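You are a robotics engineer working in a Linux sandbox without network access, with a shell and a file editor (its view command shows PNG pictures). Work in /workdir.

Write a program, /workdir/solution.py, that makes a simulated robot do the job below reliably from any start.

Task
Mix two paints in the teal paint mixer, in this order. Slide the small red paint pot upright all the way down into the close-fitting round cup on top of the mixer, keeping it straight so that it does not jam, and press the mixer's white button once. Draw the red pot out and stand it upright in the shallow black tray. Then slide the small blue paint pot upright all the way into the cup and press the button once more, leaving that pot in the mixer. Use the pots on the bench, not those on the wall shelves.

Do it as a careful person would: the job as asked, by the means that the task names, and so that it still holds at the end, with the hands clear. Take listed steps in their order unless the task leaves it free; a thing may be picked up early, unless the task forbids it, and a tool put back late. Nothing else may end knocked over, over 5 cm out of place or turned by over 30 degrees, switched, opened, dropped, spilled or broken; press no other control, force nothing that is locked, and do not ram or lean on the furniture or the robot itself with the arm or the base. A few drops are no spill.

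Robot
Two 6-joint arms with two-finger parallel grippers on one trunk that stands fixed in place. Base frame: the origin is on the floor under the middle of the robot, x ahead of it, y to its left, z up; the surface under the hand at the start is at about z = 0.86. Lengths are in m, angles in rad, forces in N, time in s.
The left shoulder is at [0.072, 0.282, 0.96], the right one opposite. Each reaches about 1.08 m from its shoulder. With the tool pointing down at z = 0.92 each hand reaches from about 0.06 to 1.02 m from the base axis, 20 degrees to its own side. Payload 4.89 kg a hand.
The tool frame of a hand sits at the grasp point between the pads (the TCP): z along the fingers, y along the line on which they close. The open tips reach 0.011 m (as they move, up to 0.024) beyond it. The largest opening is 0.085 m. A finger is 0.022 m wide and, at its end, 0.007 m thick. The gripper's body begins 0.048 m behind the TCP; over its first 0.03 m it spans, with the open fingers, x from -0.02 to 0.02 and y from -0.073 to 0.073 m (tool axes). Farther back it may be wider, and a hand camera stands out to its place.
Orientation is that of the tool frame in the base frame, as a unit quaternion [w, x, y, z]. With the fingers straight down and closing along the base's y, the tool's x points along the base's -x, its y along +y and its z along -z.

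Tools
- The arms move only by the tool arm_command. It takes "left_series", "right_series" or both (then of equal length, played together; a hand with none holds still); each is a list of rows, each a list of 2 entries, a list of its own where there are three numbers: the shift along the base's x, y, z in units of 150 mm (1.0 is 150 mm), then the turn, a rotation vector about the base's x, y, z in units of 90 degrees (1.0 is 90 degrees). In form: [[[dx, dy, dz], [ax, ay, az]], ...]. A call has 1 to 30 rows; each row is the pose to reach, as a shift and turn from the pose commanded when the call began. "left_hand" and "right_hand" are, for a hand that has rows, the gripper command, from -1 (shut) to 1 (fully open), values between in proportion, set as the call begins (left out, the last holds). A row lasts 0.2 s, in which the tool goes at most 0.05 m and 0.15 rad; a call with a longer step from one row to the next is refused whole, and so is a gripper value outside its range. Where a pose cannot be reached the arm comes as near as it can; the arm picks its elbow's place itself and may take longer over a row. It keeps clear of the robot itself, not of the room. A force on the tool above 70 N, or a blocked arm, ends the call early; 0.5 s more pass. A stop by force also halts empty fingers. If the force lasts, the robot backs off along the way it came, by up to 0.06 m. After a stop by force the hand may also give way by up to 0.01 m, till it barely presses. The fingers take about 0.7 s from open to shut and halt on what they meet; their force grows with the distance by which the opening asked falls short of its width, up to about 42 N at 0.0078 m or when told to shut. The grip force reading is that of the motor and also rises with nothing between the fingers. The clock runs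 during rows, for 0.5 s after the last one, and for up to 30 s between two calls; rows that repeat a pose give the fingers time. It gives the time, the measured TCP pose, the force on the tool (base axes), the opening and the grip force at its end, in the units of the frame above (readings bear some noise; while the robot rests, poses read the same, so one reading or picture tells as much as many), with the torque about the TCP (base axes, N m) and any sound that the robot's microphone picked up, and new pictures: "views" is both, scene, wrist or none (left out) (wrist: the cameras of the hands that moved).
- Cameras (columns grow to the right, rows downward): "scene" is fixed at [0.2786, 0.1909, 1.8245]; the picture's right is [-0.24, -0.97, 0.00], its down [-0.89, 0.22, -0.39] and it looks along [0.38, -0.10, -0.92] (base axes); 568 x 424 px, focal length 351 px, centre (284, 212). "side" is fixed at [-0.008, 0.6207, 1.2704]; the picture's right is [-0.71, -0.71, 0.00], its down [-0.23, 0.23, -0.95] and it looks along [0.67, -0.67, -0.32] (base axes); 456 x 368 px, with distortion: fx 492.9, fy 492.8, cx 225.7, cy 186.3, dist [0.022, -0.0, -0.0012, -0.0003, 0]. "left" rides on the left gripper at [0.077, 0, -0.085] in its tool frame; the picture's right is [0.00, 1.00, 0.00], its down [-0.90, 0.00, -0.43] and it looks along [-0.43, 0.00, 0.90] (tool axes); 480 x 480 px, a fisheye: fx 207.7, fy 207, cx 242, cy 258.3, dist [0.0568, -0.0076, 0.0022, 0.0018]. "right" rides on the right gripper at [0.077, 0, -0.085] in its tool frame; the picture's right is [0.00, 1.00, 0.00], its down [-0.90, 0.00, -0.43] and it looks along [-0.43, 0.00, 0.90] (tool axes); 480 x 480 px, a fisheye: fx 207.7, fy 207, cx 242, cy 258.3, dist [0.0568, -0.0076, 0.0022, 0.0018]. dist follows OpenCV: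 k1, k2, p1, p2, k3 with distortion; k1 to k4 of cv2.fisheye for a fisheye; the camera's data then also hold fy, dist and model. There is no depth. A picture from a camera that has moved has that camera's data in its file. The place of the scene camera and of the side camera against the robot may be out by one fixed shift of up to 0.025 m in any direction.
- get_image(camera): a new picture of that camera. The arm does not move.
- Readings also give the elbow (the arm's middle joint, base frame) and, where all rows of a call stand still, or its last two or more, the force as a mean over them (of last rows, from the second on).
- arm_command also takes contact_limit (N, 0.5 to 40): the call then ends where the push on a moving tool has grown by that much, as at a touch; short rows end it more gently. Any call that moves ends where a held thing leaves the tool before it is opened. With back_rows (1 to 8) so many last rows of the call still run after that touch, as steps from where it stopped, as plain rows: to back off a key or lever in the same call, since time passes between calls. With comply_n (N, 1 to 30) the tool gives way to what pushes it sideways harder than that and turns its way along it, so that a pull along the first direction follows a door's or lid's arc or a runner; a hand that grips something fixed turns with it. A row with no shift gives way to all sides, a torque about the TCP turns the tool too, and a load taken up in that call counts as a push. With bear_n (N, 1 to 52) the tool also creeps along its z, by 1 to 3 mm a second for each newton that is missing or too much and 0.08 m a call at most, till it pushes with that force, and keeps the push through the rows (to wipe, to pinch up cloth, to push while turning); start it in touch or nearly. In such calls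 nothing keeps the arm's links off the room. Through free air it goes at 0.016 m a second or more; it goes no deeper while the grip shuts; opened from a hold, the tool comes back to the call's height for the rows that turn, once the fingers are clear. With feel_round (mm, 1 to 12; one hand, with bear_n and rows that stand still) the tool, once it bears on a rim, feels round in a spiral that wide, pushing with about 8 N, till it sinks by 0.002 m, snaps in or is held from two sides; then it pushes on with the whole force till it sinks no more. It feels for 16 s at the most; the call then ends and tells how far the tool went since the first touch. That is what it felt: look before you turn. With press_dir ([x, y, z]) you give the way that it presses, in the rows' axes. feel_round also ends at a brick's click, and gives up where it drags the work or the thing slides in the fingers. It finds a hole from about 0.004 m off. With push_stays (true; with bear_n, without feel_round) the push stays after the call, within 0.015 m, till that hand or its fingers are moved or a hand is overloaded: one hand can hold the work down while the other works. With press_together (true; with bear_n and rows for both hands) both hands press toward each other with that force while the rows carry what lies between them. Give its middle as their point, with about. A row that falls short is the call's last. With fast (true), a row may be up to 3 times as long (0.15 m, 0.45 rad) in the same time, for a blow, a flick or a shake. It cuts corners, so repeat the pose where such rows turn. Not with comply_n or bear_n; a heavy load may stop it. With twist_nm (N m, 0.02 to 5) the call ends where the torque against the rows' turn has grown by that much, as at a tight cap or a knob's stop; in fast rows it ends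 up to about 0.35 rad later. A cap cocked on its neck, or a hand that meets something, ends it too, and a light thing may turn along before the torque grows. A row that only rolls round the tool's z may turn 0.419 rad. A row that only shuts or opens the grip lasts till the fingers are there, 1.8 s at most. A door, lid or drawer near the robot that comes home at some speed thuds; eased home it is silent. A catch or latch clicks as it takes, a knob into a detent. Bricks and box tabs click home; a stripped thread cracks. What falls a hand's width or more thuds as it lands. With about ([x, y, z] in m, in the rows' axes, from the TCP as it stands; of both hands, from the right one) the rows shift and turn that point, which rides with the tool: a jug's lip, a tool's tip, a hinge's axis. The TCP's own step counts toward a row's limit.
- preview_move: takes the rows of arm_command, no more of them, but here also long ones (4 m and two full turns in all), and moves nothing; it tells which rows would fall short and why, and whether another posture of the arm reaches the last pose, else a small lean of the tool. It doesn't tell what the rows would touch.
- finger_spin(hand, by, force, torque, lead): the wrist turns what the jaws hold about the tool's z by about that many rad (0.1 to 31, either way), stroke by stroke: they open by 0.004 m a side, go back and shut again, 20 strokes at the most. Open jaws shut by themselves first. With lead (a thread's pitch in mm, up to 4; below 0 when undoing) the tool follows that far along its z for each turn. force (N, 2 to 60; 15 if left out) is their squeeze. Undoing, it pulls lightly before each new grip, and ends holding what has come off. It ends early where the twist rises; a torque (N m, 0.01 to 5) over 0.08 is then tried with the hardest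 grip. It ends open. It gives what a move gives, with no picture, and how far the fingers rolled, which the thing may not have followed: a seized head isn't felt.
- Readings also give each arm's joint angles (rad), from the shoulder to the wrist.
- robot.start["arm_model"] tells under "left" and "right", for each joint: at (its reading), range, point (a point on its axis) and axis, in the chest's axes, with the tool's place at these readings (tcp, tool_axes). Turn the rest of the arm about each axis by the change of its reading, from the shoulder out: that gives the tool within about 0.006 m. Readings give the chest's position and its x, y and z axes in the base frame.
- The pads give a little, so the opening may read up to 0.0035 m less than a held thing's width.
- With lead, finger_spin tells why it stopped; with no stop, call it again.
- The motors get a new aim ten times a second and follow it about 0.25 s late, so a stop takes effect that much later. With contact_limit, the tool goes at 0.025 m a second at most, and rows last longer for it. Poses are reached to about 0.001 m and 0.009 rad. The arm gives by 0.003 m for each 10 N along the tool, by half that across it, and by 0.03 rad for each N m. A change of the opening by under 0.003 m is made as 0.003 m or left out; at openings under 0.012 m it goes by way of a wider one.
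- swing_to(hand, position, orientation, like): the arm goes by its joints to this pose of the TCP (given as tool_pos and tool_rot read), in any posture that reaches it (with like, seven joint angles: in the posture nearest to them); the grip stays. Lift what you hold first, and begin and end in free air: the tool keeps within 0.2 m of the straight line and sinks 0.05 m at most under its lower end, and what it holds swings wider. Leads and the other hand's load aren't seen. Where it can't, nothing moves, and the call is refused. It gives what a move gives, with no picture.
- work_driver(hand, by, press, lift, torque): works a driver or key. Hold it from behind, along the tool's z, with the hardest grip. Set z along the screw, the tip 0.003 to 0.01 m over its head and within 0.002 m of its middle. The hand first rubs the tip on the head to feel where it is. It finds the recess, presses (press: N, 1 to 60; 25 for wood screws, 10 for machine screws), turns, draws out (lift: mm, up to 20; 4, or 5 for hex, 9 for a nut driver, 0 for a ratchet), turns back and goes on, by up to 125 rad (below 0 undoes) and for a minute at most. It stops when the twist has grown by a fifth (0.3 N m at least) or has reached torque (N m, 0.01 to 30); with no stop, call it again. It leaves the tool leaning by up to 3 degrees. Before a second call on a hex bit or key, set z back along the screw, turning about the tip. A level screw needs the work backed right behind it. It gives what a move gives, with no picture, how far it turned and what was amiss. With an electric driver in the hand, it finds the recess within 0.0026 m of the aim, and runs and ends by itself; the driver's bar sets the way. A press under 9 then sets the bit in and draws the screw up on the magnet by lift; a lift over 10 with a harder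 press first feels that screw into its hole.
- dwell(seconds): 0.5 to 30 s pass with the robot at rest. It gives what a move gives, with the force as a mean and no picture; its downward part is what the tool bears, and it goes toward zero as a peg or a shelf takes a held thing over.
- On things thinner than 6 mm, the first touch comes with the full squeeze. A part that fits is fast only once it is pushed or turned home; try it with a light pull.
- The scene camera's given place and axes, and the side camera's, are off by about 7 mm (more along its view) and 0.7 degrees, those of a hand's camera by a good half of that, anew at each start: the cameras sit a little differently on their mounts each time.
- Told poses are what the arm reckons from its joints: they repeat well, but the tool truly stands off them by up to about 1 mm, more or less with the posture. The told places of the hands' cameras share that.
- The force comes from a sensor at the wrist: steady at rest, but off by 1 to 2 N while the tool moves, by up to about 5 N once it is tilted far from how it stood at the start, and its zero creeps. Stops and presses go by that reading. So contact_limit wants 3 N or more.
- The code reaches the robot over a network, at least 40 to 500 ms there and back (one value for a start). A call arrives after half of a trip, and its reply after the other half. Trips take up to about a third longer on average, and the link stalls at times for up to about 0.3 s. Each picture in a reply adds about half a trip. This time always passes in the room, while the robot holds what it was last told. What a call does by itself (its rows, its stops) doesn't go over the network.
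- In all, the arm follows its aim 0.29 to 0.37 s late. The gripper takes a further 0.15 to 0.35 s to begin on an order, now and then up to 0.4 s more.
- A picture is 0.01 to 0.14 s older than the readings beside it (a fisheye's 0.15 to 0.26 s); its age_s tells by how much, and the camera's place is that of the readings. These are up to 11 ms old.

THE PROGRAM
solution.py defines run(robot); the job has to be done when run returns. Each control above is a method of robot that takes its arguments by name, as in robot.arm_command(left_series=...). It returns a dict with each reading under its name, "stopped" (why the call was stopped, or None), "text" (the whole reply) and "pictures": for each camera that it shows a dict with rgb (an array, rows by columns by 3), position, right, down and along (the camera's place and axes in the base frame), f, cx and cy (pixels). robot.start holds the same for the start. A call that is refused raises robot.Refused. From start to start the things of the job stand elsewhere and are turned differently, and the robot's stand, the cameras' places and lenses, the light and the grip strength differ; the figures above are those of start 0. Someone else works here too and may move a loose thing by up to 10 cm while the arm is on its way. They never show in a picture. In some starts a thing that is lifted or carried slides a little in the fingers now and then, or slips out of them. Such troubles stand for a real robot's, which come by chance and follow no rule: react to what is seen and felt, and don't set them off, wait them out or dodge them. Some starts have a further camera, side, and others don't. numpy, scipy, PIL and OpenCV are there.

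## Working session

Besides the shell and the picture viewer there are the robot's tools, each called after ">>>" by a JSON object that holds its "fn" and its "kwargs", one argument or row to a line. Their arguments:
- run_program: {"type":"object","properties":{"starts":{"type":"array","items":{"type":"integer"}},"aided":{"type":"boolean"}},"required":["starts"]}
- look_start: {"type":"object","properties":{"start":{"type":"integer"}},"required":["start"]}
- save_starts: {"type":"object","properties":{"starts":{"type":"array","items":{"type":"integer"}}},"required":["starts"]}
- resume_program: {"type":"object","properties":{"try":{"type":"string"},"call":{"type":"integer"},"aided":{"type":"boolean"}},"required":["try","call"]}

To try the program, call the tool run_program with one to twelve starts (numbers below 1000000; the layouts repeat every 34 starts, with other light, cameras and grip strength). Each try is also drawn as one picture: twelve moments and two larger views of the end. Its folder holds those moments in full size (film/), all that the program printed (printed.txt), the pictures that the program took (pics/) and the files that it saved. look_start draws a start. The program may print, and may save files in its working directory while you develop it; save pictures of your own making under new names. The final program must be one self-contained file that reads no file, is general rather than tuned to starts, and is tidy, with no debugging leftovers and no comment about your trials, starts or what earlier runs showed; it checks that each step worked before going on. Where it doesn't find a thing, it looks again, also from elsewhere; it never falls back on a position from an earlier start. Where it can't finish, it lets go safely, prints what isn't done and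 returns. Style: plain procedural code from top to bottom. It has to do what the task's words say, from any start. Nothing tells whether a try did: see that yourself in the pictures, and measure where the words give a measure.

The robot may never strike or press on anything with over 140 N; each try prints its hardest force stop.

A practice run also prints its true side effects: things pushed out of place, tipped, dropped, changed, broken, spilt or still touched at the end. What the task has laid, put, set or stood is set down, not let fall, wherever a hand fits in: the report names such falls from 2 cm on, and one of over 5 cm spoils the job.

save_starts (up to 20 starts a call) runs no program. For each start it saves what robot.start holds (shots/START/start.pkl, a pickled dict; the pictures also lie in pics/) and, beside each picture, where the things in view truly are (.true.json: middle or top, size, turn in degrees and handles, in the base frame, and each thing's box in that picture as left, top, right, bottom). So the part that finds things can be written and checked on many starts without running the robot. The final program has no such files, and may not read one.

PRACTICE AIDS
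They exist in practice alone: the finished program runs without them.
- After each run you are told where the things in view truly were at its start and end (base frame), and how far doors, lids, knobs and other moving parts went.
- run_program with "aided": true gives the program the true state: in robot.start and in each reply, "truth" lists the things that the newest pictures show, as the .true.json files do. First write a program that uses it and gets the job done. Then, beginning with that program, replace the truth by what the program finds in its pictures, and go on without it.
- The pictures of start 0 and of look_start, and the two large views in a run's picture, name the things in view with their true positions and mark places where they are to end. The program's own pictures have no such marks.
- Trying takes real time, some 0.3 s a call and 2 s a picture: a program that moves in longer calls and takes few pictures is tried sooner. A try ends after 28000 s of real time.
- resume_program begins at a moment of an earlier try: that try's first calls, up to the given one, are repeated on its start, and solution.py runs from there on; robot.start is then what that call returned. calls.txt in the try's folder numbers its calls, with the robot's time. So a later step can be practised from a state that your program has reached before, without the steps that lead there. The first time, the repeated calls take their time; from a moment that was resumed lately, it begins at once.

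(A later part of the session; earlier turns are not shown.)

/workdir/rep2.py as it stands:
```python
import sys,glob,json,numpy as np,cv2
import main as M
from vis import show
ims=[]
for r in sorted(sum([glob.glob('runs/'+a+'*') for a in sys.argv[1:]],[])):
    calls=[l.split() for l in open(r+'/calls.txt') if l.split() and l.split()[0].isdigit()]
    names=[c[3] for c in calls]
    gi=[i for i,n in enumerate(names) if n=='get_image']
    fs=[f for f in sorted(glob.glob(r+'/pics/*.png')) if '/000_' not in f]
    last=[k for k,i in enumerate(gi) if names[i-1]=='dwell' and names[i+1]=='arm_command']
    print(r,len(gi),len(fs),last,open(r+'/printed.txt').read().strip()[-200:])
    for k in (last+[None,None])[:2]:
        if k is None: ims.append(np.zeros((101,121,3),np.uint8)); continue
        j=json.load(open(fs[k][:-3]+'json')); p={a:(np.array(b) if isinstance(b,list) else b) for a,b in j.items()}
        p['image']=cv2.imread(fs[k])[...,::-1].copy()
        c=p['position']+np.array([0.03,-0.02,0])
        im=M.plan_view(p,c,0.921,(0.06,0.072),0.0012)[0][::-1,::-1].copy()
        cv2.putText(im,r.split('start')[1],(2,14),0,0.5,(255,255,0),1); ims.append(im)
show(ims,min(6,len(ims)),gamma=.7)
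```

>>> {"fn": "run_program", "kwargs": {
  "starts": [204,205,206,207,208,209,210,211,212,213,214,215]
}}

```text
start 204: the program ran to its end; ended at 173 s after 127 calls; force stops 0; side effects: none; picture: runs/025_start204/film.png
truly, at the start (base frame, m): bright paint pot middle [0.51, 0.353, 0.883], turned 131.0 degrees; paint mixer cup top [0.935, 0.04, 0.926], turned -90.0 degrees; paint mixer shake button middle [0.865, 0.07, 0.923], slid to -0.0 (shut 0.0, open 0.002); badge tray inside top [0.52, -0.088, 0.863], turned 0.0 degrees; bright paint pot middle [0.478, 0.171, 0.883], turned 13.0 degrees; sponge middle [0.52, 0.43, 0.876]; badge tray middle [0.52, -0.088, 0.87], turned 0.0 degrees; raw dragon casting middle [0.655, 0.35, 0.913], turned -90.0 degrees; raw robot casting middle [0.655, 0.26, 0.896], turned -90.0 degrees; badge press lever middle [0.798, -0.15, 1.191], turned to -0.0 degrees (shut 0.0, open 35.0); water jug middle [0.595, 0.57, 0.932], turned -90.0 degrees; curing box start button middle [0.77, 0.33, 0.903], slid to -0.0 (shut 0.0, open 0.002); badge blank middle [0.635, -0.068, 0.862], turned -90.0 degrees; badge blank middle [0.635, -0.148, 0.862], turned -90.0 degrees
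truly, at the end (base frame, m): bright paint pot middle [0.52, -0.086, 0.887], turned -134.0 degrees; paint mixer cup top [0.935, 0.04, 0.926], turned 30.0 degrees; paint mixer shake button middle [0.865, 0.07, 0.923], slid to -0.0 (shut 0.0, open 0.002); badge tray inside top [0.52, -0.088, 0.863], turned 0.0 degrees; bright paint pot middle [0.935, 0.041, 0.949], turned -43.0 degrees; badge tray middle [0.52, -0.088, 0.87], turned 0.0 degrees; raw robot casting middle [0.655, 0.26, 0.896], turned -90.0 degrees; badge blank middle [0.635, -0.068, 0.862], turned -90.0 degrees; bright paint pot middle [0.735, 0.072, 0.883], turned 0.0 degrees; raw dragon casting middle [0.655, 0.35, 0.913], turned -90.0 degrees; sponge middle [0.52, 0.43, 0.876]; badge blank middle [0.635, -0.148, 0.862], turned -90.0 degrees; curing box start button middle [0.77, 0.33, 0.903], slid to -0.0 (shut 0.0, open 0.002); badge press lever middle [0.798, -0.15, 1.191], turned to -0.0 degrees (shut 0.0, open 35.0); night bus bagged disc middle [0.556, -0.499, 0.876], turned -86.0 degrees; disc mailer middle [0.525, -0.67, 0.868], turned -90.0 degrees
truly, parts that move: paint mixer shake button slides from 0 (shut) to 2 (open) mm: -0 at the start, -0 to 2.5 on the way, -0 at the end; badge press lever turns from 0 (shut) to 35 (open) degrees: -0 at the start, -0 to -0 on the way, -0 at the end; curing box start button slides from 0 (shut) to 2 (open) mm: -0 at the start, -0 to -0 on the way, -0 at the end; badge press ram slides from 0 (shut) to 87 (open) mm: -0 at the start, -0 to -0 on the way, -0 at the end; paint mixer spinning cup turns from 0 (shut) to 360 (open) degrees: 0 at the start, -1 to 1704.9 on the way, 960.3 at the end; curing box hood turns from 0 (shut) to 85 (open) degrees: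 -0 at the start, -0 to -0 on the way, -0 at the end; ultrasonic bath start button slides from 0 (shut) to 2 (open) mm: -0 at the start, -0 to -0 on the way, -0 at the end; ultrasonic bath time knob turns from 0 (shut) to 60 (open) degrees: 0 at the start, 0 to 0 on the way, 0 at the end

start 205: the program ran to its end; ended at 400 s after 205 calls; force stops 0; side effects: none; picture: runs/025_start205/film.png
truly, at the start (base frame, m): bright paint pot middle [0.612, 0.081, 0.883], turned 152.0 degrees; paint mixer cup top [0.935, -0.01, 0.926], turned -90.0 degrees; paint mixer shake button middle [0.865, 0.02, 0.923], slid to -0.0 (shut 0.0, open 0.002); badge tray inside top [0.489, -0.18, 0.863], turned 0.0 degrees; bright paint pot middle [0.516, 0.209, 0.883], turned 116.0 degrees; sponge middle [0.52, 0.38, 0.876]; badge tray middle [0.489, -0.18, 0.87], turned 0.0 degrees; raw robot casting middle [0.655, 0.21, 0.896], turned -90.0 degrees; raw dragon casting middle [0.655, 0.3, 0.913], turned -90.0 degrees
truly, at the end (base frame, m): bright paint pot middle [0.491, -0.179, 0.887], turned -44.0 degrees; paint mixer cup top [0.935, -0.01, 0.926], turned -66.0 degrees; paint mixer shake button middle [0.865, 0.02, 0.923], slid to -0.0 (shut 0.0, open 0.002); badge tray inside top [0.489, -0.18, 0.863], turned 0.0 degrees; bright paint pot middle [0.935, -0.011, 0.949], turned 178.0 degrees; raw robot casting middle [0.655, 0.21, 0.896], turned -90.0 degrees; raw dragon casting middle [0.655, 0.3, 0.913], turned -90.0 degrees; sponge middle [0.52, 0.38, 0.876]; bright paint pot middle [0.704, -0.02, 0.883], turned 0.0 degrees; badge tray middle [0.489, -0.18, 0.87], turned 0.0 degrees; badge blank middle [0.604, -0.16, 0.862], turned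 -90.0 degrees; curing box start button middle [0.77, 0.28, 0.903], slid to -0.0 (shut 0.0, open 0.002); night bus bagged disc middle [0.556, -0.549, 0.876], turned -86.0 degrees; slow tide bagged disc middle [0.555, -0.55, 0.865], turned -90.0 degrees
truly, parts that move: paint mixer shake button slides from 0 (shut) to 2 (open) mm: -0 at the start, -0 to 2.5 on the way, -0 at the end; badge press lever turns from 0 (shut) to 35 (open) degrees: -0 at the start, -0 to -0 on the way, -0 at the end; badge press ram slides from 0 (shut) to 87 (open) mm: -0 at the start, -0 to -0 on the way, -0 at the end; curing box start button slides from 0 (shut) to 2 (open) mm: -0 at the start, -0 to -0 on the way, -0 at the end; paint mixer spinning cup turns from 0 (shut) to 360 (open) degrees: 0 at the start, -89.5 to 1092 on the way, 1055.7 at the end; curing box hood turns from 0 (shut) to 85 (open) degrees: -0 at the start, -0 to -0 on the way, -0 at the end; sleeve sealer dwell knob turns from 0 (shut) to 60 (open) degrees: 0 at the start, 0 to 0 on the way, 0 at the end; ultrasonic bath start button slides from 0 (shut) to 2 (open) mm: -0 at the start, -0 to -0 on the way, -0 at the end

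start 206: the program ran to its end; ended at 177 s after 126 calls; force stops 0; side effects: none; picture: runs/025_start206/film.png
truly, at the start (base frame, m): bright paint pot middle [0.703, -0.048, 0.883], turned 115.0 degrees; paint mixer cup top [0.935, -0.01, 0.926], turned -90.0 degrees; paint mixer shake button middle [0.865, 0.02, 0.923], slid to -0.0 (shut 0.0, open 0.002); badge tray inside top [0.52, -0.125, 0.863], turned 0.0 degrees; bright paint pot middle [0.484, 0.08, 0.883], turned 63.0 degrees; badge press lever middle [0.798, -0.2, 1.191], turned to -0.0 degrees (shut 0.0, open 35.0); badge press ram middle [0.82, -0.2, 1.043], slid to -0.0 (shut 0.0, open 0.087); badge tray middle [0.52, -0.125, 0.87], turned 0.0 degrees; badge blank middle [0.635, -0.185, 0.862], turned -90.0 degrees; badge blank middle [0.635, -0.105, 0.862], turned -90.0 degrees; sponge middle [0.52, 0.38, 0.876]; raw robot casting middle [0.655, 0.21, 0.896], turned -90.0 degrees; sleeve sealer dwell knob middle [0.75, -0.425, 0.919], turned to 0.0 degrees (shut 0.0, open 60.0); raw dragon casting middle [0.655, 0.3, 0.913], turned -90.0 degrees
truly, at the end (base frame, m): bright paint pot middle [0.521, -0.125, 0.887], turned -152.0 degrees; paint mixer cup top [0.935, -0.01, 0.926], turned -72.0 degrees; paint mixer shake button middle [0.865, 0.02, 0.923], slid to -0.0 (shut 0.0, open 0.002); badge tray inside top [0.52, -0.125, 0.863], turned 0.0 degrees; bright paint pot middle [0.934, -0.01, 0.949], turned -18.0 degrees; raw robot casting middle [0.655, 0.21, 0.896], turned -90.0 degrees; raw dragon casting middle [0.655, 0.3, 0.913], turned -90.0 degrees; badge tray middle [0.52, -0.125, 0.87], turned 0.0 degrees; sponge middle [0.52, 0.38, 0.876];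 bright paint pot middle [0.735, 0.035, 0.883], turned 0.0 degrees; badge blank middle [0.635, -0.105, 0.862], turned -90.0 degrees; curing box start button middle [0.77, 0.28, 0.903], slid to -0.0 (shut 0.0, open 0.002); badge blank middle [0.635, -0.185, 0.862], turned -90.0 degrees; night bus bagged disc middle [0.556, -0.549, 0.876], turned -86.0 degrees; slow tide bagged disc middle [0.555, -0.55, 0.865], turned -90.0 degrees
truly, parts that move: paint mixer shake button slides from 0 (shut) to 2 (open) mm: -0 at the start, -0 to 2.5 on the way, -0 at the end; badge press lever turns from 0 (shut) to 35 (open) degrees: -0 at the start, -0 to -0 on the way, -0 at the end; badge press ram slides from 0 (shut) to 87 (open) mm: -0 at the start, -0 to -0 on the way, -0 at the end; sleeve sealer dwell knob turns from 0 (shut) to 60 (open) degrees: 0 at the start, 0 to 0 on the way, 0 at the end; curing box start button slides from 0 (shut) to 2 (open) mm: -0 at the start, -0 to -0 on the way, -0 at the end; paint mixer spinning cup turns from 0 (shut) to 360 (open) degrees: 0 at the start, -938.9 to 558.8 on the way, -17.9 at the end; curing box hood turns from 0 (shut) to 85 (open) degrees: -0 at the start, -0 to -0 on the way, -0 at the end

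start 207: the program ran to its end; ended at 179 s after 126 calls; force stops 0; side effects: none; picture: runs/025_start207/film.png
truly, at the start (base frame, m): bright paint pot middle [0.482, 0.151, 0.883], turned 150.0 degrees; paint mixer cup top [0.935, 0.04, 0.926], turned -90.0 degrees; paint mixer shake button middle [0.865, 0.07, 0.923], slid to -0.0 (shut 0.0, open 0.002); badge tray inside top [0.47, -0.13, 0.863], turned 0.0 degrees; bright paint pot middle [0.584, 0.095, 0.883], turned 98.0 degrees; raw robot casting middle [0.655, 0.26, 0.896], turned -90.0 degrees; badge press lever middle [0.798, -0.15, 1.191], turned to -0.0 degrees (shut 0.0, open 35.0); raw dragon casting middle [0.655, 0.35, 0.913], turned -90.0 degrees; badge tray middle [0.47, -0.13, 0.87], turned 0.0 degrees; sponge middle [0.52, 0.43, 0.876]; badge blank middle [0.585, -0.19, 0.862], turned -90.0 degrees; curing box start button middle [0.77, 0.33, 0.903], slid to -0.0 (shut 0.0, open 0.002); bright paint pot middle [0.685, 0.03, 0.883], turned 0.0 degrees; badge blank middle [0.585, -0.11, 0.862], turned -90.0 degrees; badge press ram middle [0.82, -0.15, 1.043], slid to -0.0 (shut 0.0, open 0.087)
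truly, at the end (base frame, m): bright paint pot middle [0.47, -0.131, 0.887], turned 67.0 degrees; paint mixer cup top [0.935, 0.04, 0.926], turned -91.0 degrees; paint mixer shake button middle [0.865, 0.07, 0.923], slid to -0.0 (shut 0.0, open 0.002); badge tray inside top [0.47, -0.13, 0.863], turned 0.0 degrees; bright paint pot middle [0.935, 0.039, 0.949], turned 173.0 degrees; raw robot casting middle [0.655, 0.26, 0.896], turned -90.0 degrees; bright paint pot middle [0.685, 0.03, 0.883], turned 0.0 degrees; badge tray middle [0.47, -0.13, 0.87], turned 0.0 degrees; badge blank middle [0.585, -0.11, 0.862], turned -90.0 degrees; raw dragon casting middle [0.655, 0.35, 0.913], turned -90.0 degrees; sponge middle [0.52, 0.43, 0.876]; badge blank middle [0.585, -0.19, 0.862], turned -90.0 degrees; curing box start button middle [0.77, 0.33, 0.903], slid to -0.0 (shut 0.0, open 0.002); badge press lever middle [0.798, -0.15, 1.191], turned to -0.0 degrees (shut 0.0, open 35.0); night bus bagged disc middle [0.556, -0.499, 0.876], turned -86.0 degrees; disc mailer middle [0.525, -0.67, 0.868], turned -90.0 degrees
truly, parts that move: paint mixer shake button slides from 0 (shut) to 2 (open) mm: -0 at the start, -0 to 2.5 on the way, -0 at the end; badge press lever turns from 0 (shut) to 35 (open) degrees: -0 at the start, -0 to -0 on the way, -0 at the end; curing box start button slides from 0 (shut) to 2 (open) mm: -0 at the start, -0 to -0 on the way, -0 at the end; badge press ram slides from 0 (shut) to 87 (open) mm: -0 at the start, -0 to -0 on the way, -0 at the end; paint mixer spinning cup turns from 0 (shut) to 360 (open) degrees: 0 at the start, -85.4 to 1286.3 on the way, 720.7 at the end; curing box hood turns from 0 (shut) to 85 (open) degrees: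 -0 at the start, -0 to -0 on the way, -0 at the end; sleeve sealer dwell knob turns from 0 (shut) to 60 (open) degrees: 0 at the start, 0 to 0 on the way, 0 at the end

start 208: the program ran to its end; ended at 174 s after 126 calls; force stops 0; side effects: none; picture: runs/025_start208/film.png
truly, at the start (base frame, m): bright paint pot middle [0.43, 0.045, 0.883], turned 68.0 degrees; paint mixer cup top [0.935, -0.06, 0.926], turned -90.0 degrees; paint mixer shake button middle [0.865, -0.03, 0.923], slid to -0.0 (shut 0.0, open 0.002); badge tray inside top [0.582, -0.23, 0.863], turned 0.0 degrees; bright paint pot middle [0.729, -0.015, 0.883], turned 75.0 degrees; badge press lever middle [0.798, -0.25, 1.191], turned to -0.0 degrees (shut 0.0, open 35.0); badge tray middle [0.582, -0.23, 0.87], turned 0.0 degrees; badge press ram middle [0.82, -0.25, 1.043], slid to -0.0 (shut 0.0, open 0.087); raw robot casting middle [0.655, 0.16, 0.896], turned -90.0 degrees; badge blank middle [0.695, -0.21, 0.862], turned -90.0 degrees; badge blank middle [0.695, -0.29, 0.862], turned -90.0 degrees; raw dragon casting middle [0.655, 0.25, 0.913], turned -90.0 degrees; sponge middle [0.52, 0.33, 0.876]; sleeve sealer dwell knob middle [0.75, -0.475, 0.919], turned to 0.0 degrees (shut 0.0, open 60.0); curing box start button middle [0.77, 0.23, 0.903], slid to -0.0 (shut 0.0, open 0.002)
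truly, at the end (base frame, m): bright paint pot middle [0.583, -0.23, 0.887], turned -98.0 degrees; paint mixer cup top [0.935, -0.06, 0.926], turned -148.0 degrees; paint mixer shake button middle [0.865, -0.03, 0.923], slid to -0.0 (shut 0.0, open 0.002); badge tray inside top [0.582, -0.23, 0.863], turned 0.0 degrees; bright paint pot middle [0.935, -0.061, 0.949], turned 122.0 degrees; raw robot casting middle [0.655, 0.16, 0.896], turned -90.0 degrees; sponge middle [0.52, 0.33, 0.876]; raw dragon casting middle [0.655, 0.25, 0.913], turned -90.0 degrees; curing box start button middle [0.77, 0.23, 0.903], slid to -0.0 (shut 0.0, open 0.002); water jug middle [0.595, 0.47, 0.932], turned -90.0 degrees; night bus bagged disc middle [0.556, -0.599, 0.876], turned -86.0 degrees; slow tide bagged disc middle [0.555, -0.6, 0.865], turned -90.0 degrees
truly, parts that move: paint mixer shake button slides from 0 (shut) to 2 (open) mm: -0 at the start, -0 to 2.5 on the way, -0 at the end; badge press lever turns from 0 (shut) to 35 (open) degrees: -0 at the start, -0 to -0 on the way, -0 at the end; badge press ram slides from 0 (shut) to 87 (open) mm: -0 at the start, -0 to -0 on the way, -0 at the end; sleeve sealer dwell knob turns from 0 (shut) to 60 (open) degrees: 0 at the start, 0 to 0 on the way, 0 at the end; curing box start button slides from 0 (shut) to 2 (open) mm: -0 at the start, -0 to -0 on the way, -0 at the end; curing box hood turns from 0 (shut) to 85 (open) degrees: -0 at the start, -0 to -0 on the way, -0 at the end; paint mixer spinning cup turns from 0 (shut) to 360 (open) degrees: 0 at the start, -945.8 to 586.8 on the way, -302.4 at the end

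start 209: the program ran to its end; ended at 182 s after 130 calls; force stops 0; side effects: none; picture: runs/025_start209/film.png
truly, at the start (base frame, m): bright paint pot middle [0.445, 0.156, 0.883], turned -27.0 degrees; paint mixer cup top [0.935, -0.06, 0.926], turned -90.0 degrees; paint mixer shake button middle [0.865, -0.03, 0.923], slid to -0.0 (shut 0.0, open 0.002); badge tray inside top [0.52, -0.192, 0.863], turned 0.0 degrees; bright paint pot middle [0.67, -0.05, 0.883], turned -91.0 degrees; sponge middle [0.52, 0.33, 0.876]; raw dragon casting middle [0.655, 0.25, 0.913], turned -90.0 degrees; raw robot casting middle [0.655, 0.16, 0.896], turned -90.0 degrees; water jug middle [0.595, 0.47, 0.932], turned -90.0 degrees; badge press lever middle [0.798, -0.25, 1.191], turned to -0.0 degrees (shut 0.0, open 35.0); curing box start button middle [0.77, 0.23, 0.903], slid to -0.0 (shut 0.0, open 0.002); badge tray middle [0.52, -0.192, 0.87], turned 0.0 degrees; badge blank middle [0.635, -0.172, 0.862], turned -90.0 degrees; badge blank middle [0.635, -0.252, 0.862], turned -90.0 degrees; badge press ram middle [0.82, -0.25, 1.043], slid to -0.0 (shut 0.0, open 0.087); ultrasonic bath start button middle [0.842, 0.435, 0.963], slid to -0.0 (shut 0.0, open 0.002)
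truly, at the end (base frame, m): bright paint pot middle [0.522, -0.191, 0.887], turned 32.0 degrees; paint mixer cup top [0.935, -0.06, 0.926], turned -136.0 degrees; paint mixer shake button middle [0.865, -0.03, 0.923], slid to -0.0 (shut 0.0, open 0.002); badge tray inside top [0.52, -0.192, 0.863], turned 0.0 degrees; bright paint pot middle [0.935, -0.06, 0.949], turned 94.0 degrees; raw robot casting middle [0.655, 0.16, 0.896], turned -90.0 degrees; sponge middle [0.52, 0.33, 0.876]; raw dragon casting middle [0.655, 0.25, 0.913], turned -90.0 degrees; bright paint pot middle [0.735, -0.032, 0.883], turned 0.0 degrees; curing box start button middle [0.77, 0.23, 0.903], slid to -0.0 (shut 0.0, open 0.002); badge tray middle [0.52, -0.192, 0.87], turned 0.0 degrees; badge blank middle [0.635, -0.172, 0.862], turned -90.0 degrees; water jug middle [0.595, 0.47, 0.932], turned -90.0 degrees; night bus bagged disc middle [0.556, -0.599, 0.876], turned -86.0 degrees; slow tide bagged disc middle [0.555, -0.6, 0.865], turned -90.0 degrees
truly, parts that move: paint mixer shake button slides from 0 (shut) to 2 (open) mm: -0 at the start, -0 to 2.5 on the way, -0 at the end; badge press lever turns from 0 (shut) to 35 (open) degrees: -0 at the start, -0 to -0 on the way, -0 at the end; curing box start button slides from 0 (shut) to 2 (open) mm: -0 at the start, -0 to -0 on the way, -0 at the end; badge press ram slides from 0 (shut) to 87 (open) mm: -0 at the start, -0 to -0 on the way, -0 at the end; ultrasonic bath start button slides from 0 (shut) to 2 (open) mm: -0 at the start, -0 to -0 on the way, -0 at the end; curing box hood turns from 0 (shut) to 85 (open) degrees: -0 at the start, -0 to -0 on the way, -0 at the end; sleeve sealer dwell knob turns from 0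 (shut) to 60 (open) degrees: 0 at the start, 0 to 0 on the way, 0 at the end; paint mixer spinning cup turns from 0 (shut) to 360 (open) degrees: 0 at the start, -381.8 to 756.8 on the way, 45.9 at the end

start 210: the program ran to its end; ended at 174 s after 126 calls; force stops 0; side effects: none; picture: runs/025_start210/film.png
truly, at the start (base frame, m): bright paint pot middle [0.685, -0.049, 0.883], turned -120.0 degrees; paint mixer cup top [0.935, 0.04, 0.926], turned -90.0 degrees; paint mixer shake button middle [0.865, 0.07, 0.923], slid to -0.0 (shut 0.0, open 0.002); badge tray inside top [0.571, -0.13, 0.863], turned 0.0 degrees; bright paint pot middle [0.516, 0.064, 0.883], turned 70.0 degrees; badge press lever middle [0.798, -0.15, 1.191], turned to -0.0 degrees (shut 0.0, open 35.0); raw robot casting middle [0.655, 0.26, 0.896], turned -90.0 degrees; badge tray middle [0.571, -0.13, 0.87], turned 0.0 degrees; badge press ram middle [0.82, -0.15, 1.043], slid to -0.0 (shut 0.0, open 0.087); raw dragon casting middle [0.655, 0.35, 0.913], turned -90.0 degrees; badge blank middle [0.686, -0.19, 0.862], turned -90.0 degrees; sponge middle [0.52, 0.43, 0.876]; sleeve sealer dwell knob middle [0.75, -0.375, 0.919], turned to 0.0 degrees (shut 0.0, open 60.0); badge blank middle [0.686, -0.11, 0.862], turned -90.0 degrees; curing box start button middle [0.77, 0.33, 0.903], slid to -0.0 (shut 0.0, open 0.002); night bus bagged disc middle [0.556, -0.499, 0.876], turned -86.0 degrees
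truly, at the end (base frame, m): bright paint pot middle [0.573, -0.131, 0.887], turned -81.0 degrees; paint mixer cup top [0.935, 0.04, 0.926], turned 103.0 degrees; paint mixer shake button middle [0.865, 0.07, 0.923], slid to -0.0 (shut 0.0, open 0.002); badge tray inside top [0.571, -0.13, 0.863], turned 0.0 degrees; bright paint pot middle [0.935, 0.041, 0.949], turned -129.0 degrees; raw robot casting middle [0.655, 0.26, 0.896], turned -90.0 degrees; badge tray middle [0.571, -0.13, 0.87], turned 0.0 degrees; raw dragon casting middle [0.655, 0.35, 0.913], turned -90.0 degrees; sponge middle [0.52, 0.43, 0.876]; badge blank middle [0.686, -0.11, 0.862], turned -90.0 degrees; bright paint pot middle [0.786, 0.03, 0.883], turned 0.0 degrees; curing box start button middle [0.77, 0.33, 0.903], slid to -0.0 (shut 0.0, open 0.002); badge press lever middle [0.798, -0.15, 1.191], turned to -0.0 degrees (shut 0.0, open 35.0); night bus bagged disc middle [0.556, -0.499, 0.876], turned -86.0 degrees; disc mailer middle [0.525, -0.67, 0.868], turned -90.0 degrees; slow tide bagged disc middle [0.555, -0.5, 0.865], turned -90.0 degrees
truly, parts that move: paint mixer shake button slides from 0 (shut) to 2 (open) mm: -0 at the start, -0 to 2.5 on the way, -0 at the end; badge press lever turns from 0 (shut) to 35 (open) degrees: -0 at the start, -0 to -0 on the way, -0 at the end; badge press ram slides from 0 (shut) to 87 (open) mm: -0 at the start, -0 to -0 on the way, -0 at the end; sleeve sealer dwell knob turns from 0 (shut) to 60 (open) degrees: 0 at the start, 0 to 0 on the way, 0 at the end; curing box start button slides from 0 (shut) to 2 (open) mm: -0 at the start, -0 to -0 on the way, -0 at the end; paint mixer spinning cup turns from 0 (shut) to 360 (open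) degrees: 0 at the start, -2012 to 1.3 on the way, -1633.2 at the end; curing box hood turns from 0 (shut) to 85 (open) degrees: -0 at the start, -0 to -0 on the way, -0 at the end

start 211: the program ran to its end; ended at 284 s after 180 calls; force stops 0; side effects: none; picture: runs/025_start211/film.png
truly, at the start (base frame, m): bright paint pot middle [0.478, -0.008, 0.883], turned 165.0 degrees; paint mixer cup top [0.935, -0.01, 0.926], turned -90.0 degrees; paint mixer shake button middle [0.865, 0.02, 0.923], slid to -0.0 (shut 0.0, open 0.002); badge tray inside top [0.52, -0.273, 0.863], turned 0.0 degrees; bright paint pot middle [0.548, 0.006, 0.883], turned -111.0 degrees; badge press lever middle [0.798, -0.2, 1.191], turned to -0.0 degrees (shut 0.0, open 35.0); badge tray middle [0.52, -0.273, 0.87], turned 0.0 degrees; badge press ram middle [0.82, -0.2, 1.043], slid to -0.0 (shut 0.0, open 0.087); badge blank middle [0.635, -0.253, 0.862], turned -90.0 degrees; badge blank middle [0.635, -0.333, 0.862], turned -90.0 degrees; bright paint pot middle [0.735, -0.113, 0.883], turned 0.0 degrees; sleeve sealer dwell knob middle [0.75, -0.425, 0.919], turned to 0.0 degrees (shut 0.0, open 60.0); night bus bagged disc middle [0.556, -0.549, 0.876], turned -86.0 degrees; slow tide bagged disc middle [0.555, -0.55, 0.865], turned -90.0 degrees
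truly, at the end (base frame, m): bright paint pot middle [0.522, -0.269, 0.887], turned -98.0 degrees; paint mixer cup top [0.935, -0.01, 0.926], turned 19.0 degrees; paint mixer shake button middle [0.865, 0.02, 0.923], slid to -0.0 (shut 0.0, open 0.002); badge tray inside top [0.52, -0.273, 0.863], turned 0.0 degrees; bright paint pot middle [0.935, -0.011, 0.949], turned -78.0 degrees; raw robot casting middle [0.655, 0.21, 0.896], turned -90.0 degrees; raw dragon casting middle [0.655, 0.3, 0.913], turned -90.0 degrees; sponge middle [0.52, 0.38, 0.876]; curing box start button middle [0.77, 0.28, 0.903], slid to -0.0 (shut 0.0, open 0.002); bright paint pot middle [0.735, -0.113, 0.883], turned 0.0 degrees; night bus bagged disc middle [0.556, -0.549, 0.876], turned -86.0 degrees; slow tide bagged disc middle [0.555, -0.55, 0.865], turned -90.0 degrees
truly, parts that move: paint mixer shake button slides from 0 (shut) to 2 (open) mm: -0 at the start, -0 to 2.5 on the way, -0 at the end; badge press lever turns from 0 (shut) to 35 (open) degrees: -0 at the start, -0 to -0 on the way, -0 at the end; badge press ram slides from 0 (shut) to 87 (open) mm: -0 at the start, -0 to -0 on the way, -0 at the end; sleeve sealer dwell knob turns from 0 (shut) to 60 (open) degrees: 0 at the start, 0 to 0 on the way, 0 at the end; curing box start button slides from 0 (shut) to 2 (open) mm: -0 at the start, -0 to -0 on the way, -0 at the end; paint mixer spinning cup turns from 0 (shut) to 360 (open) degrees: 0 at the start, -829.1 to 688.9 on the way, -829.1 at the end; curing box hood turns from 0 (shut) to 85 (open) degrees: -0 at the start, -0 to -0 on the way, -0 at the end

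start 212: the program ran to its end; ended at 162 s after 126 calls; force stops 0; side effects: none; picture: runs/025_start212/film.png
truly, at the start (base frame, m): bright paint pot middle [0.736, -0.033, 0.883], turned 158.0 degrees; paint mixer cup top [0.985, 0.04, 0.926], turned -90.0 degrees; paint mixer shake button middle [0.915, 0.07, 0.923], slid to -0.0 (shut 0.0, open 0.002); badge tray inside top [0.523, -0.13, 0.863], turned 0.0 degrees; bright paint pot middle [0.586, 0.092, 0.883], turned 65.0 degrees; raw robot casting middle [0.705, 0.26, 0.896], turned -90.0 degrees; badge tray middle [0.523, -0.13, 0.87], turned 0.0 degrees; raw dragon casting middle [0.705, 0.35, 0.913], turned -90.0 degrees; sponge middle [0.57, 0.43, 0.876]; badge press lever middle [0.848, -0.15, 1.191], turned to -0.0 degrees (shut 0.0, open 35.0); badge blank middle [0.638, -0.11, 0.862], turned -90.0 degrees; badge blank middle [0.638, -0.19, 0.862], turned -90.0 degrees; bright paint pot middle [0.738, 0.03, 0.883], turned 0.0 degrees; curing box start button middle [0.82, 0.33, 0.903], slid to -0.0 (shut 0.0, open 0.002)
truly, at the end (base frame, m): bright paint pot middle [0.524, -0.128, 0.887], turned 179.0 degrees; paint mixer cup top [0.985, 0.04, 0.926], turned -88.0 degrees; paint mixer shake button middle [0.915, 0.07, 0.923], slid to -0.0 (shut 0.0, open 0.002); badge tray inside top [0.523, -0.13, 0.863], turned 0.0 degrees; bright paint pot middle [0.985, 0.04, 0.949], turned 15.0 degrees; badge tray middle [0.523, -0.13, 0.87], turned 0.0 degrees; raw robot casting middle [0.705, 0.26, 0.896], turned -90.0 degrees; bright paint pot middle [0.738, 0.03, 0.883], turned 0.0 degrees; badge blank middle [0.638, -0.11, 0.862], turned -90.0 degrees; raw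 dragon casting middle [0.705, 0.35, 0.913], turned -90.0 degrees; sponge middle [0.57, 0.43, 0.876]; badge blank middle [0.638, -0.19, 0.862], turned -90.0 degrees
truly, parts that move: paint mixer shake button slides from 0 (shut) to 2 (open) mm: -0 at the start, -0 to 2.5 on the way, -0 at the end; badge press lever turns from 0 (shut) to 35 (open) degrees: -0 at the start, -0 to -0 on the way, -0 at the end; curing box start button slides from 0 (shut) to 2 (open) mm: -0 at the start, -0 to -0 on the way, -0 at the end; badge press ram slides from 0 (shut) to 87 (open) mm: -0 at the start, -0 to -0 on the way, -0 at the end; paint mixer spinning cup turns from 0 (shut) to 360 (open) degrees: 0 at the start, -891.4 to 453.6 on the way, -362.4 at the end; curing box hood turns from 0 (shut) to 85 (open) degrees: -0 at the start, -0 to -0 on the way, -0 at the end; sleeve sealer dwell knob turns from 0 (shut) to 60 (open) degrees: 0 at the start, 0 to 0 on the way, 0 at the end

start 213: the program ran to its end; ended at 299 s after 175 calls; force stops 0; side effects: none; picture: runs/025_start213/film.png
truly, at the start (base frame, m): bright paint pot middle [0.62, 0.236, 0.883], turned 39.0 degrees; paint mixer cup top [0.985, -0.01, 0.926], turned -90.0 degrees; paint mixer shake button middle [0.915, 0.02, 0.923], slid to -0.0 (shut 0.0, open 0.002); badge tray inside top [0.57, -0.21, 0.863], turned 0.0 degrees; bright paint pot middle [0.482, 0.092, 0.883], turned 10.0 degrees; raw robot casting middle [0.705, 0.21, 0.896], turned -90.0 degrees; raw dragon casting middle [0.705, 0.3, 0.913], turned -90.0 degrees; sponge middle [0.57, 0.38, 0.876]; curing box start button middle [0.82, 0.28, 0.903], slid to -0.0 (shut 0.0, open 0.002); water jug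 middle [0.645, 0.52, 0.932], turned -90.0 degrees
truly, at the end (base frame, m): bright paint pot middle [0.572, -0.209, 0.887], turned -76.0 degrees; paint mixer cup top [0.985, -0.01, 0.926], turned 148.0 degrees; paint mixer shake button middle [0.915, 0.02, 0.923], slid to -0.0 (shut 0.0, open 0.002); badge tray inside top [0.57, -0.21, 0.863], turned 0.0 degrees; bright paint pot middle [0.986, -0.01, 0.949], turned 57.0 degrees; raw robot casting middle [0.705, 0.21, 0.896], turned -90.0 degrees; sponge middle [0.57, 0.38, 0.876]; raw dragon casting middle [0.705, 0.3, 0.913], turned -90.0 degrees; badge tray middle [0.57, -0.21, 0.87], turned 0.0 degrees; bright paint pot middle [0.785, -0.05, 0.883], turned 0.0 degrees; curing box start button middle [0.82, 0.28, 0.903], slid to -0.0 (shut 0.0, open 0.002)
truly, parts that move: paint mixer shake button slides from 0 (shut) to 2 (open) mm: -0 at the start, -0 to 2.5 on the way, -0 at the end; curing box start button slides from 0 (shut) to 2 (open) mm: -0 at the start, -0 to -0 on the way, -0 at the end; badge press lever turns from 0 (shut) to 35 (open) degrees: -0 at the start, -0 to -0 on the way, -0 at the end; badge press ram slides from 0 (shut) to 87 (open) mm: -0 at the start, -0 to -0 on the way, -0 at the end; curing box hood turns from 0 (shut) to 85 (open) degrees: -0 at the start, -0 to -0 on the way, -0 at the end; sleeve sealer dwell knob turns from 0 (shut) to 60 (open) degrees: 0 at the start, 0 to 0 on the way, 0 at the end; paint mixer spinning cup turns from 0 (shut) to 360 (open) degrees: 0 at the start, -98.4 to 1921.6 on the way, 1921.6 at the end; ultrasonic bath start button slides from 0 (shut) to 2 (open) mm: -0 at the start, -0 to -0 on the way, -0 at the end

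start 214: the program ran to its end; ended at 350 s after 225 calls; force stops 0; side effects: none; picture: runs/025_start214/film.png
truly, at the start (base frame, m): bright paint pot middle [0.395, 0.177, 0.883], turned 81.0 degrees; paint mixer cup top [0.885, -0.06, 0.926], turned -90.0 degrees; paint mixer shake button middle [0.815, -0.03, 0.923], slid to -0.0 (shut 0.0, open 0.002); badge tray inside top [0.47, -0.141, 0.863], turned 0.0 degrees; bright paint pot middle [0.501, 0.05, 0.883], turned 132.0 degrees; badge press lever middle [0.748, -0.25, 1.191], turned to -0.0 degrees (shut 0.0, open 35.0); badge press ram middle [0.77, -0.25, 1.043], slid to -0.0 (shut 0.0, open 0.087); badge blank middle [0.585, -0.201, 0.862], turned -90.0 degrees; badge tray middle [0.47, -0.141, 0.87], turned 0.0 degrees; badge blank middle [0.585, -0.121, 0.862], turned -90.0 degrees; sponge middle [0.47, 0.33, 0.876]; raw dragon casting middle [0.605, 0.25, 0.913], turned -90.0 degrees; raw robot casting middle [0.605, 0.16, 0.896], turned -90.0 degrees; bright paint pot middle [0.685, 0.019, 0.883], turned 0.0 degrees; sleeve sealer dwell knob middle [0.7, -0.475, 0.919], turned to 0.0 degrees (shut 0.0, open 60.0); water jug middle [0.545, 0.47, 0.932], turned -90.0 degrees
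truly, at the end (base frame, m): bright paint pot middle [0.471, -0.141, 0.887], turned 54.0 degrees; paint mixer cup top [0.885, -0.06, 0.926], turned 86.0 degrees; paint mixer shake button middle [0.815, -0.03, 0.923], slid to -0.0 (shut 0.0, open 0.002); badge tray inside top [0.47, -0.141, 0.863], turned 0.0 degrees; bright paint pot middle [0.885, -0.06, 0.949], turned -81.0 degrees; raw robot casting middle [0.605, 0.16, 0.896], turned -90.0 degrees; raw dragon casting middle [0.605, 0.25, 0.913], turned -90.0 degrees; sponge middle [0.47, 0.33, 0.876]; bright paint pot middle [0.685, 0.019, 0.883], turned 0.0 degrees; curing box start button middle [0.72, 0.23, 0.903], slid to -0.0 (shut 0.0, open 0.002); badge tray middle [0.47, -0.141, 0.87], turned 0.0 degrees; badge blank middle [0.585, -0.121, 0.862], turned -90.0 degrees; night bus bagged disc middle [0.506, -0.599, 0.876], turned -86.0 degrees; water jug middle [0.545, 0.47, 0.932], turned -90.0 degrees; slow tide bagged disc middle [0.505, -0.6, 0.865], turned -90.0 degrees; curing box hood middle [0.864, 0.16, 0.985], turned to -0.0 degrees (shut 0.0, open 85.0)
truly, parts that move: paint mixer shake button slides from 0 (shut) to 2 (open) mm: -0 at the start, -0 to 2.5 on the way, -0 at the end; badge press lever turns from 0 (shut) to 35 (open) degrees: -0 at the start, -0 to -0 on the way, -0 at the end; badge press ram slides from 0 (shut) to 87 (open) mm: -0 at the start, -0 to -0 on the way, -0 at the end; sleeve sealer dwell knob turns from 0 (shut) to 60 (open) degrees: 0 at the start, 0 to 0 on the way, 0 at the end; curing box start button slides from 0 (shut) to 2 (open) mm: -0 at the start, -0 to -0 on the way, -0 at the end; curing box hood turns from 0 (shut) to 85 (open) degrees: -0 at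 the start, -0 to -0 on the way, -0 at the end; paint mixer spinning cup turns from 0 (shut) to 360 (open) degrees: 0 at the start, -1001.9 to 168.3 on the way, -176.2 at the end; ultrasonic bath start button slides from 0 (shut) to 2 (open) mm: -0 at the start, -0 to -0 on the way, -0 at the end

start 215: the program ran to its end; ended at 185 s after 127 calls; force stops 0; side effects: none; picture: runs/025_start215/film.png
truly, at the start (base frame, m): bright paint pot middle [0.478, -0.082, 0.883], turned 102.0 degrees; paint mixer cup top [0.935, -0.01, 0.926], turned -90.0 degrees; paint mixer shake button middle [0.865, 0.02, 0.923], slid to -0.0 (shut 0.0, open 0.002); badge tray inside top [0.52, -0.255, 0.863], turned 0.0 degrees; bright paint pot middle [0.719, 0.09, 0.883], turned 172.0 degrees; badge press lever middle [0.798, -0.2, 1.191], turned to -0.0 degrees (shut 0.0, open 35.0); badge press ram middle [0.82, -0.2, 1.043], slid to -0.0 (shut 0.0, open 0.087); badge tray middle [0.52, -0.255, 0.87], turned 0.0 degrees; badge blank middle [0.635, -0.315, 0.862], turned -90.0 degrees; badge blank middle [0.635, -0.235, 0.862], turned -90.0 degrees; sleeve sealer dwell knob middle [0.75, -0.425, 0.919], turned to 0.0 degrees (shut 0.0, open 60.0); night bus bagged disc middle [0.556, -0.549, 0.876], turned -86.0 degrees; raw robot casting middle [0.655, 0.21, 0.896], turned -90.0 degrees; slow tide bagged disc middle [0.555, -0.55, 0.865], turned -90.0 degrees; bright paint pot middle [0.735, -0.095, 0.883], turned 0.0 degrees; raw dragon casting middle [0.655, 0.3, 0.913], turned -90.0 degrees
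truly, at the end (base frame, m): bright paint pot middle [0.52, -0.254, 0.887], turned -77.0 degrees; paint mixer cup top [0.935, -0.01, 0.926], turned 103.0 degrees; paint mixer shake button middle [0.865, 0.02, 0.923], slid to -0.0 (shut 0.0, open 0.002); badge tray inside top [0.52, -0.255, 0.863], turned 0.0 degrees; bright paint pot middle [0.935, -0.011, 0.949], turned 158.0 degrees; raw robot casting middle [0.655, 0.21, 0.896], turned -90.0 degrees; raw dragon casting middle [0.655, 0.3, 0.913], turned -90.0 degrees; sponge middle [0.52, 0.38, 0.876]; curing box start button middle [0.77, 0.28, 0.903], slid to -0.0 (shut 0.0, open 0.002); bright paint pot middle [0.735, -0.095, 0.883], turned 0.0 degrees; night bus bagged disc middle [0.556, -0.549, 0.876], turned -86.0 degrees; slow tide bagged disc middle [0.555, -0.55, 0.865], turned -90.0 degrees
truly, parts that move: paint mixer shake button slides from 0 (shut) to 2 (open) mm: -0 at the start, -0 to 2.5 on the way, -0 at the end; badge press lever turns from 0 (shut) to 35 (open) degrees: -0 at the start, -0 to -0 on the way, -0 at the end; badge press ram slides from 0 (shut) to 87 (open) mm: -0 at the start, -0 to -0 on the way, -0 at the end; sleeve sealer dwell knob turns from 0 (shut) to 60 (open) degrees: 0 at the start, 0 to 0 on the way, 0 at the end; curing box start button slides from 0 (shut) to 2 (open) mm: -0 at the start, -0 to -0 on the way, -0 at the end; paint mixer spinning cup turns from 0 (shut) to 360 (open) degrees: 0 at the start, -783.2 to 887 on the way, 887 at the end; curing box hood turns from 0 (shut) to 85 (open) degrees: -0 at the start, -0 to -0 on the way, -0 at the end
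```

```bash
cd /workdir && python rep2.py 025; ls runs/025_start205; for s in 205 211 213 214; do echo == $s; sed -n '30,230p' runs/025_start$s/calls.txt | awk '{printf "%s ", $0; print ""}' | cut -c1-110 | head -5; done
```

```text
runs/025_start204 46 46 [23, 45] 
runs/025_start205 68 68 [23, 67] 
runs/025_start206 45 45 [23, 44] 
runs/025_start207 45 45 [23, 44] 
runs/025_start208 45 45 [23, 44] 
runs/025_start209 47 47 [24, 46] 
runs/025_start210 45 45 [23, 44] 
runs/025_start211 64 64 [26, 63] 
runs/025_start212 45 45 [23, 44] 
runs/025_start213 62 62 [23, 61] 
runs/025_start214 83 83 [24, 82] 
runs/025_start215 46 46 [23, 45] 
calls.txt
film
film.png
pics
printed.txt
solution.py
== 205
30 51.1 s get_image 
31 54.1 s arm_command 
32 56.3 s arm_command 
33 58.5 s arm_command 
34 58.8 s get_image 
== 211
30 46.9 s get_image 
31 49.7 s arm_command 
32 51.4 s arm_command 
33 53.2 s arm_command 
34 53.4 s get_image 
== 213
30 45.7 s get_image 
31 48.5 s arm_command 
32 50.4 s arm_command 
33 53.2 s arm_command 
34 53.4 s get_image 
== 214
30 44.7 s get_image 
31 47.5 s arm_command 
32 49.5 s arm_command 
33 53.6 s arm_command 
34 53.7 s get_image 
```

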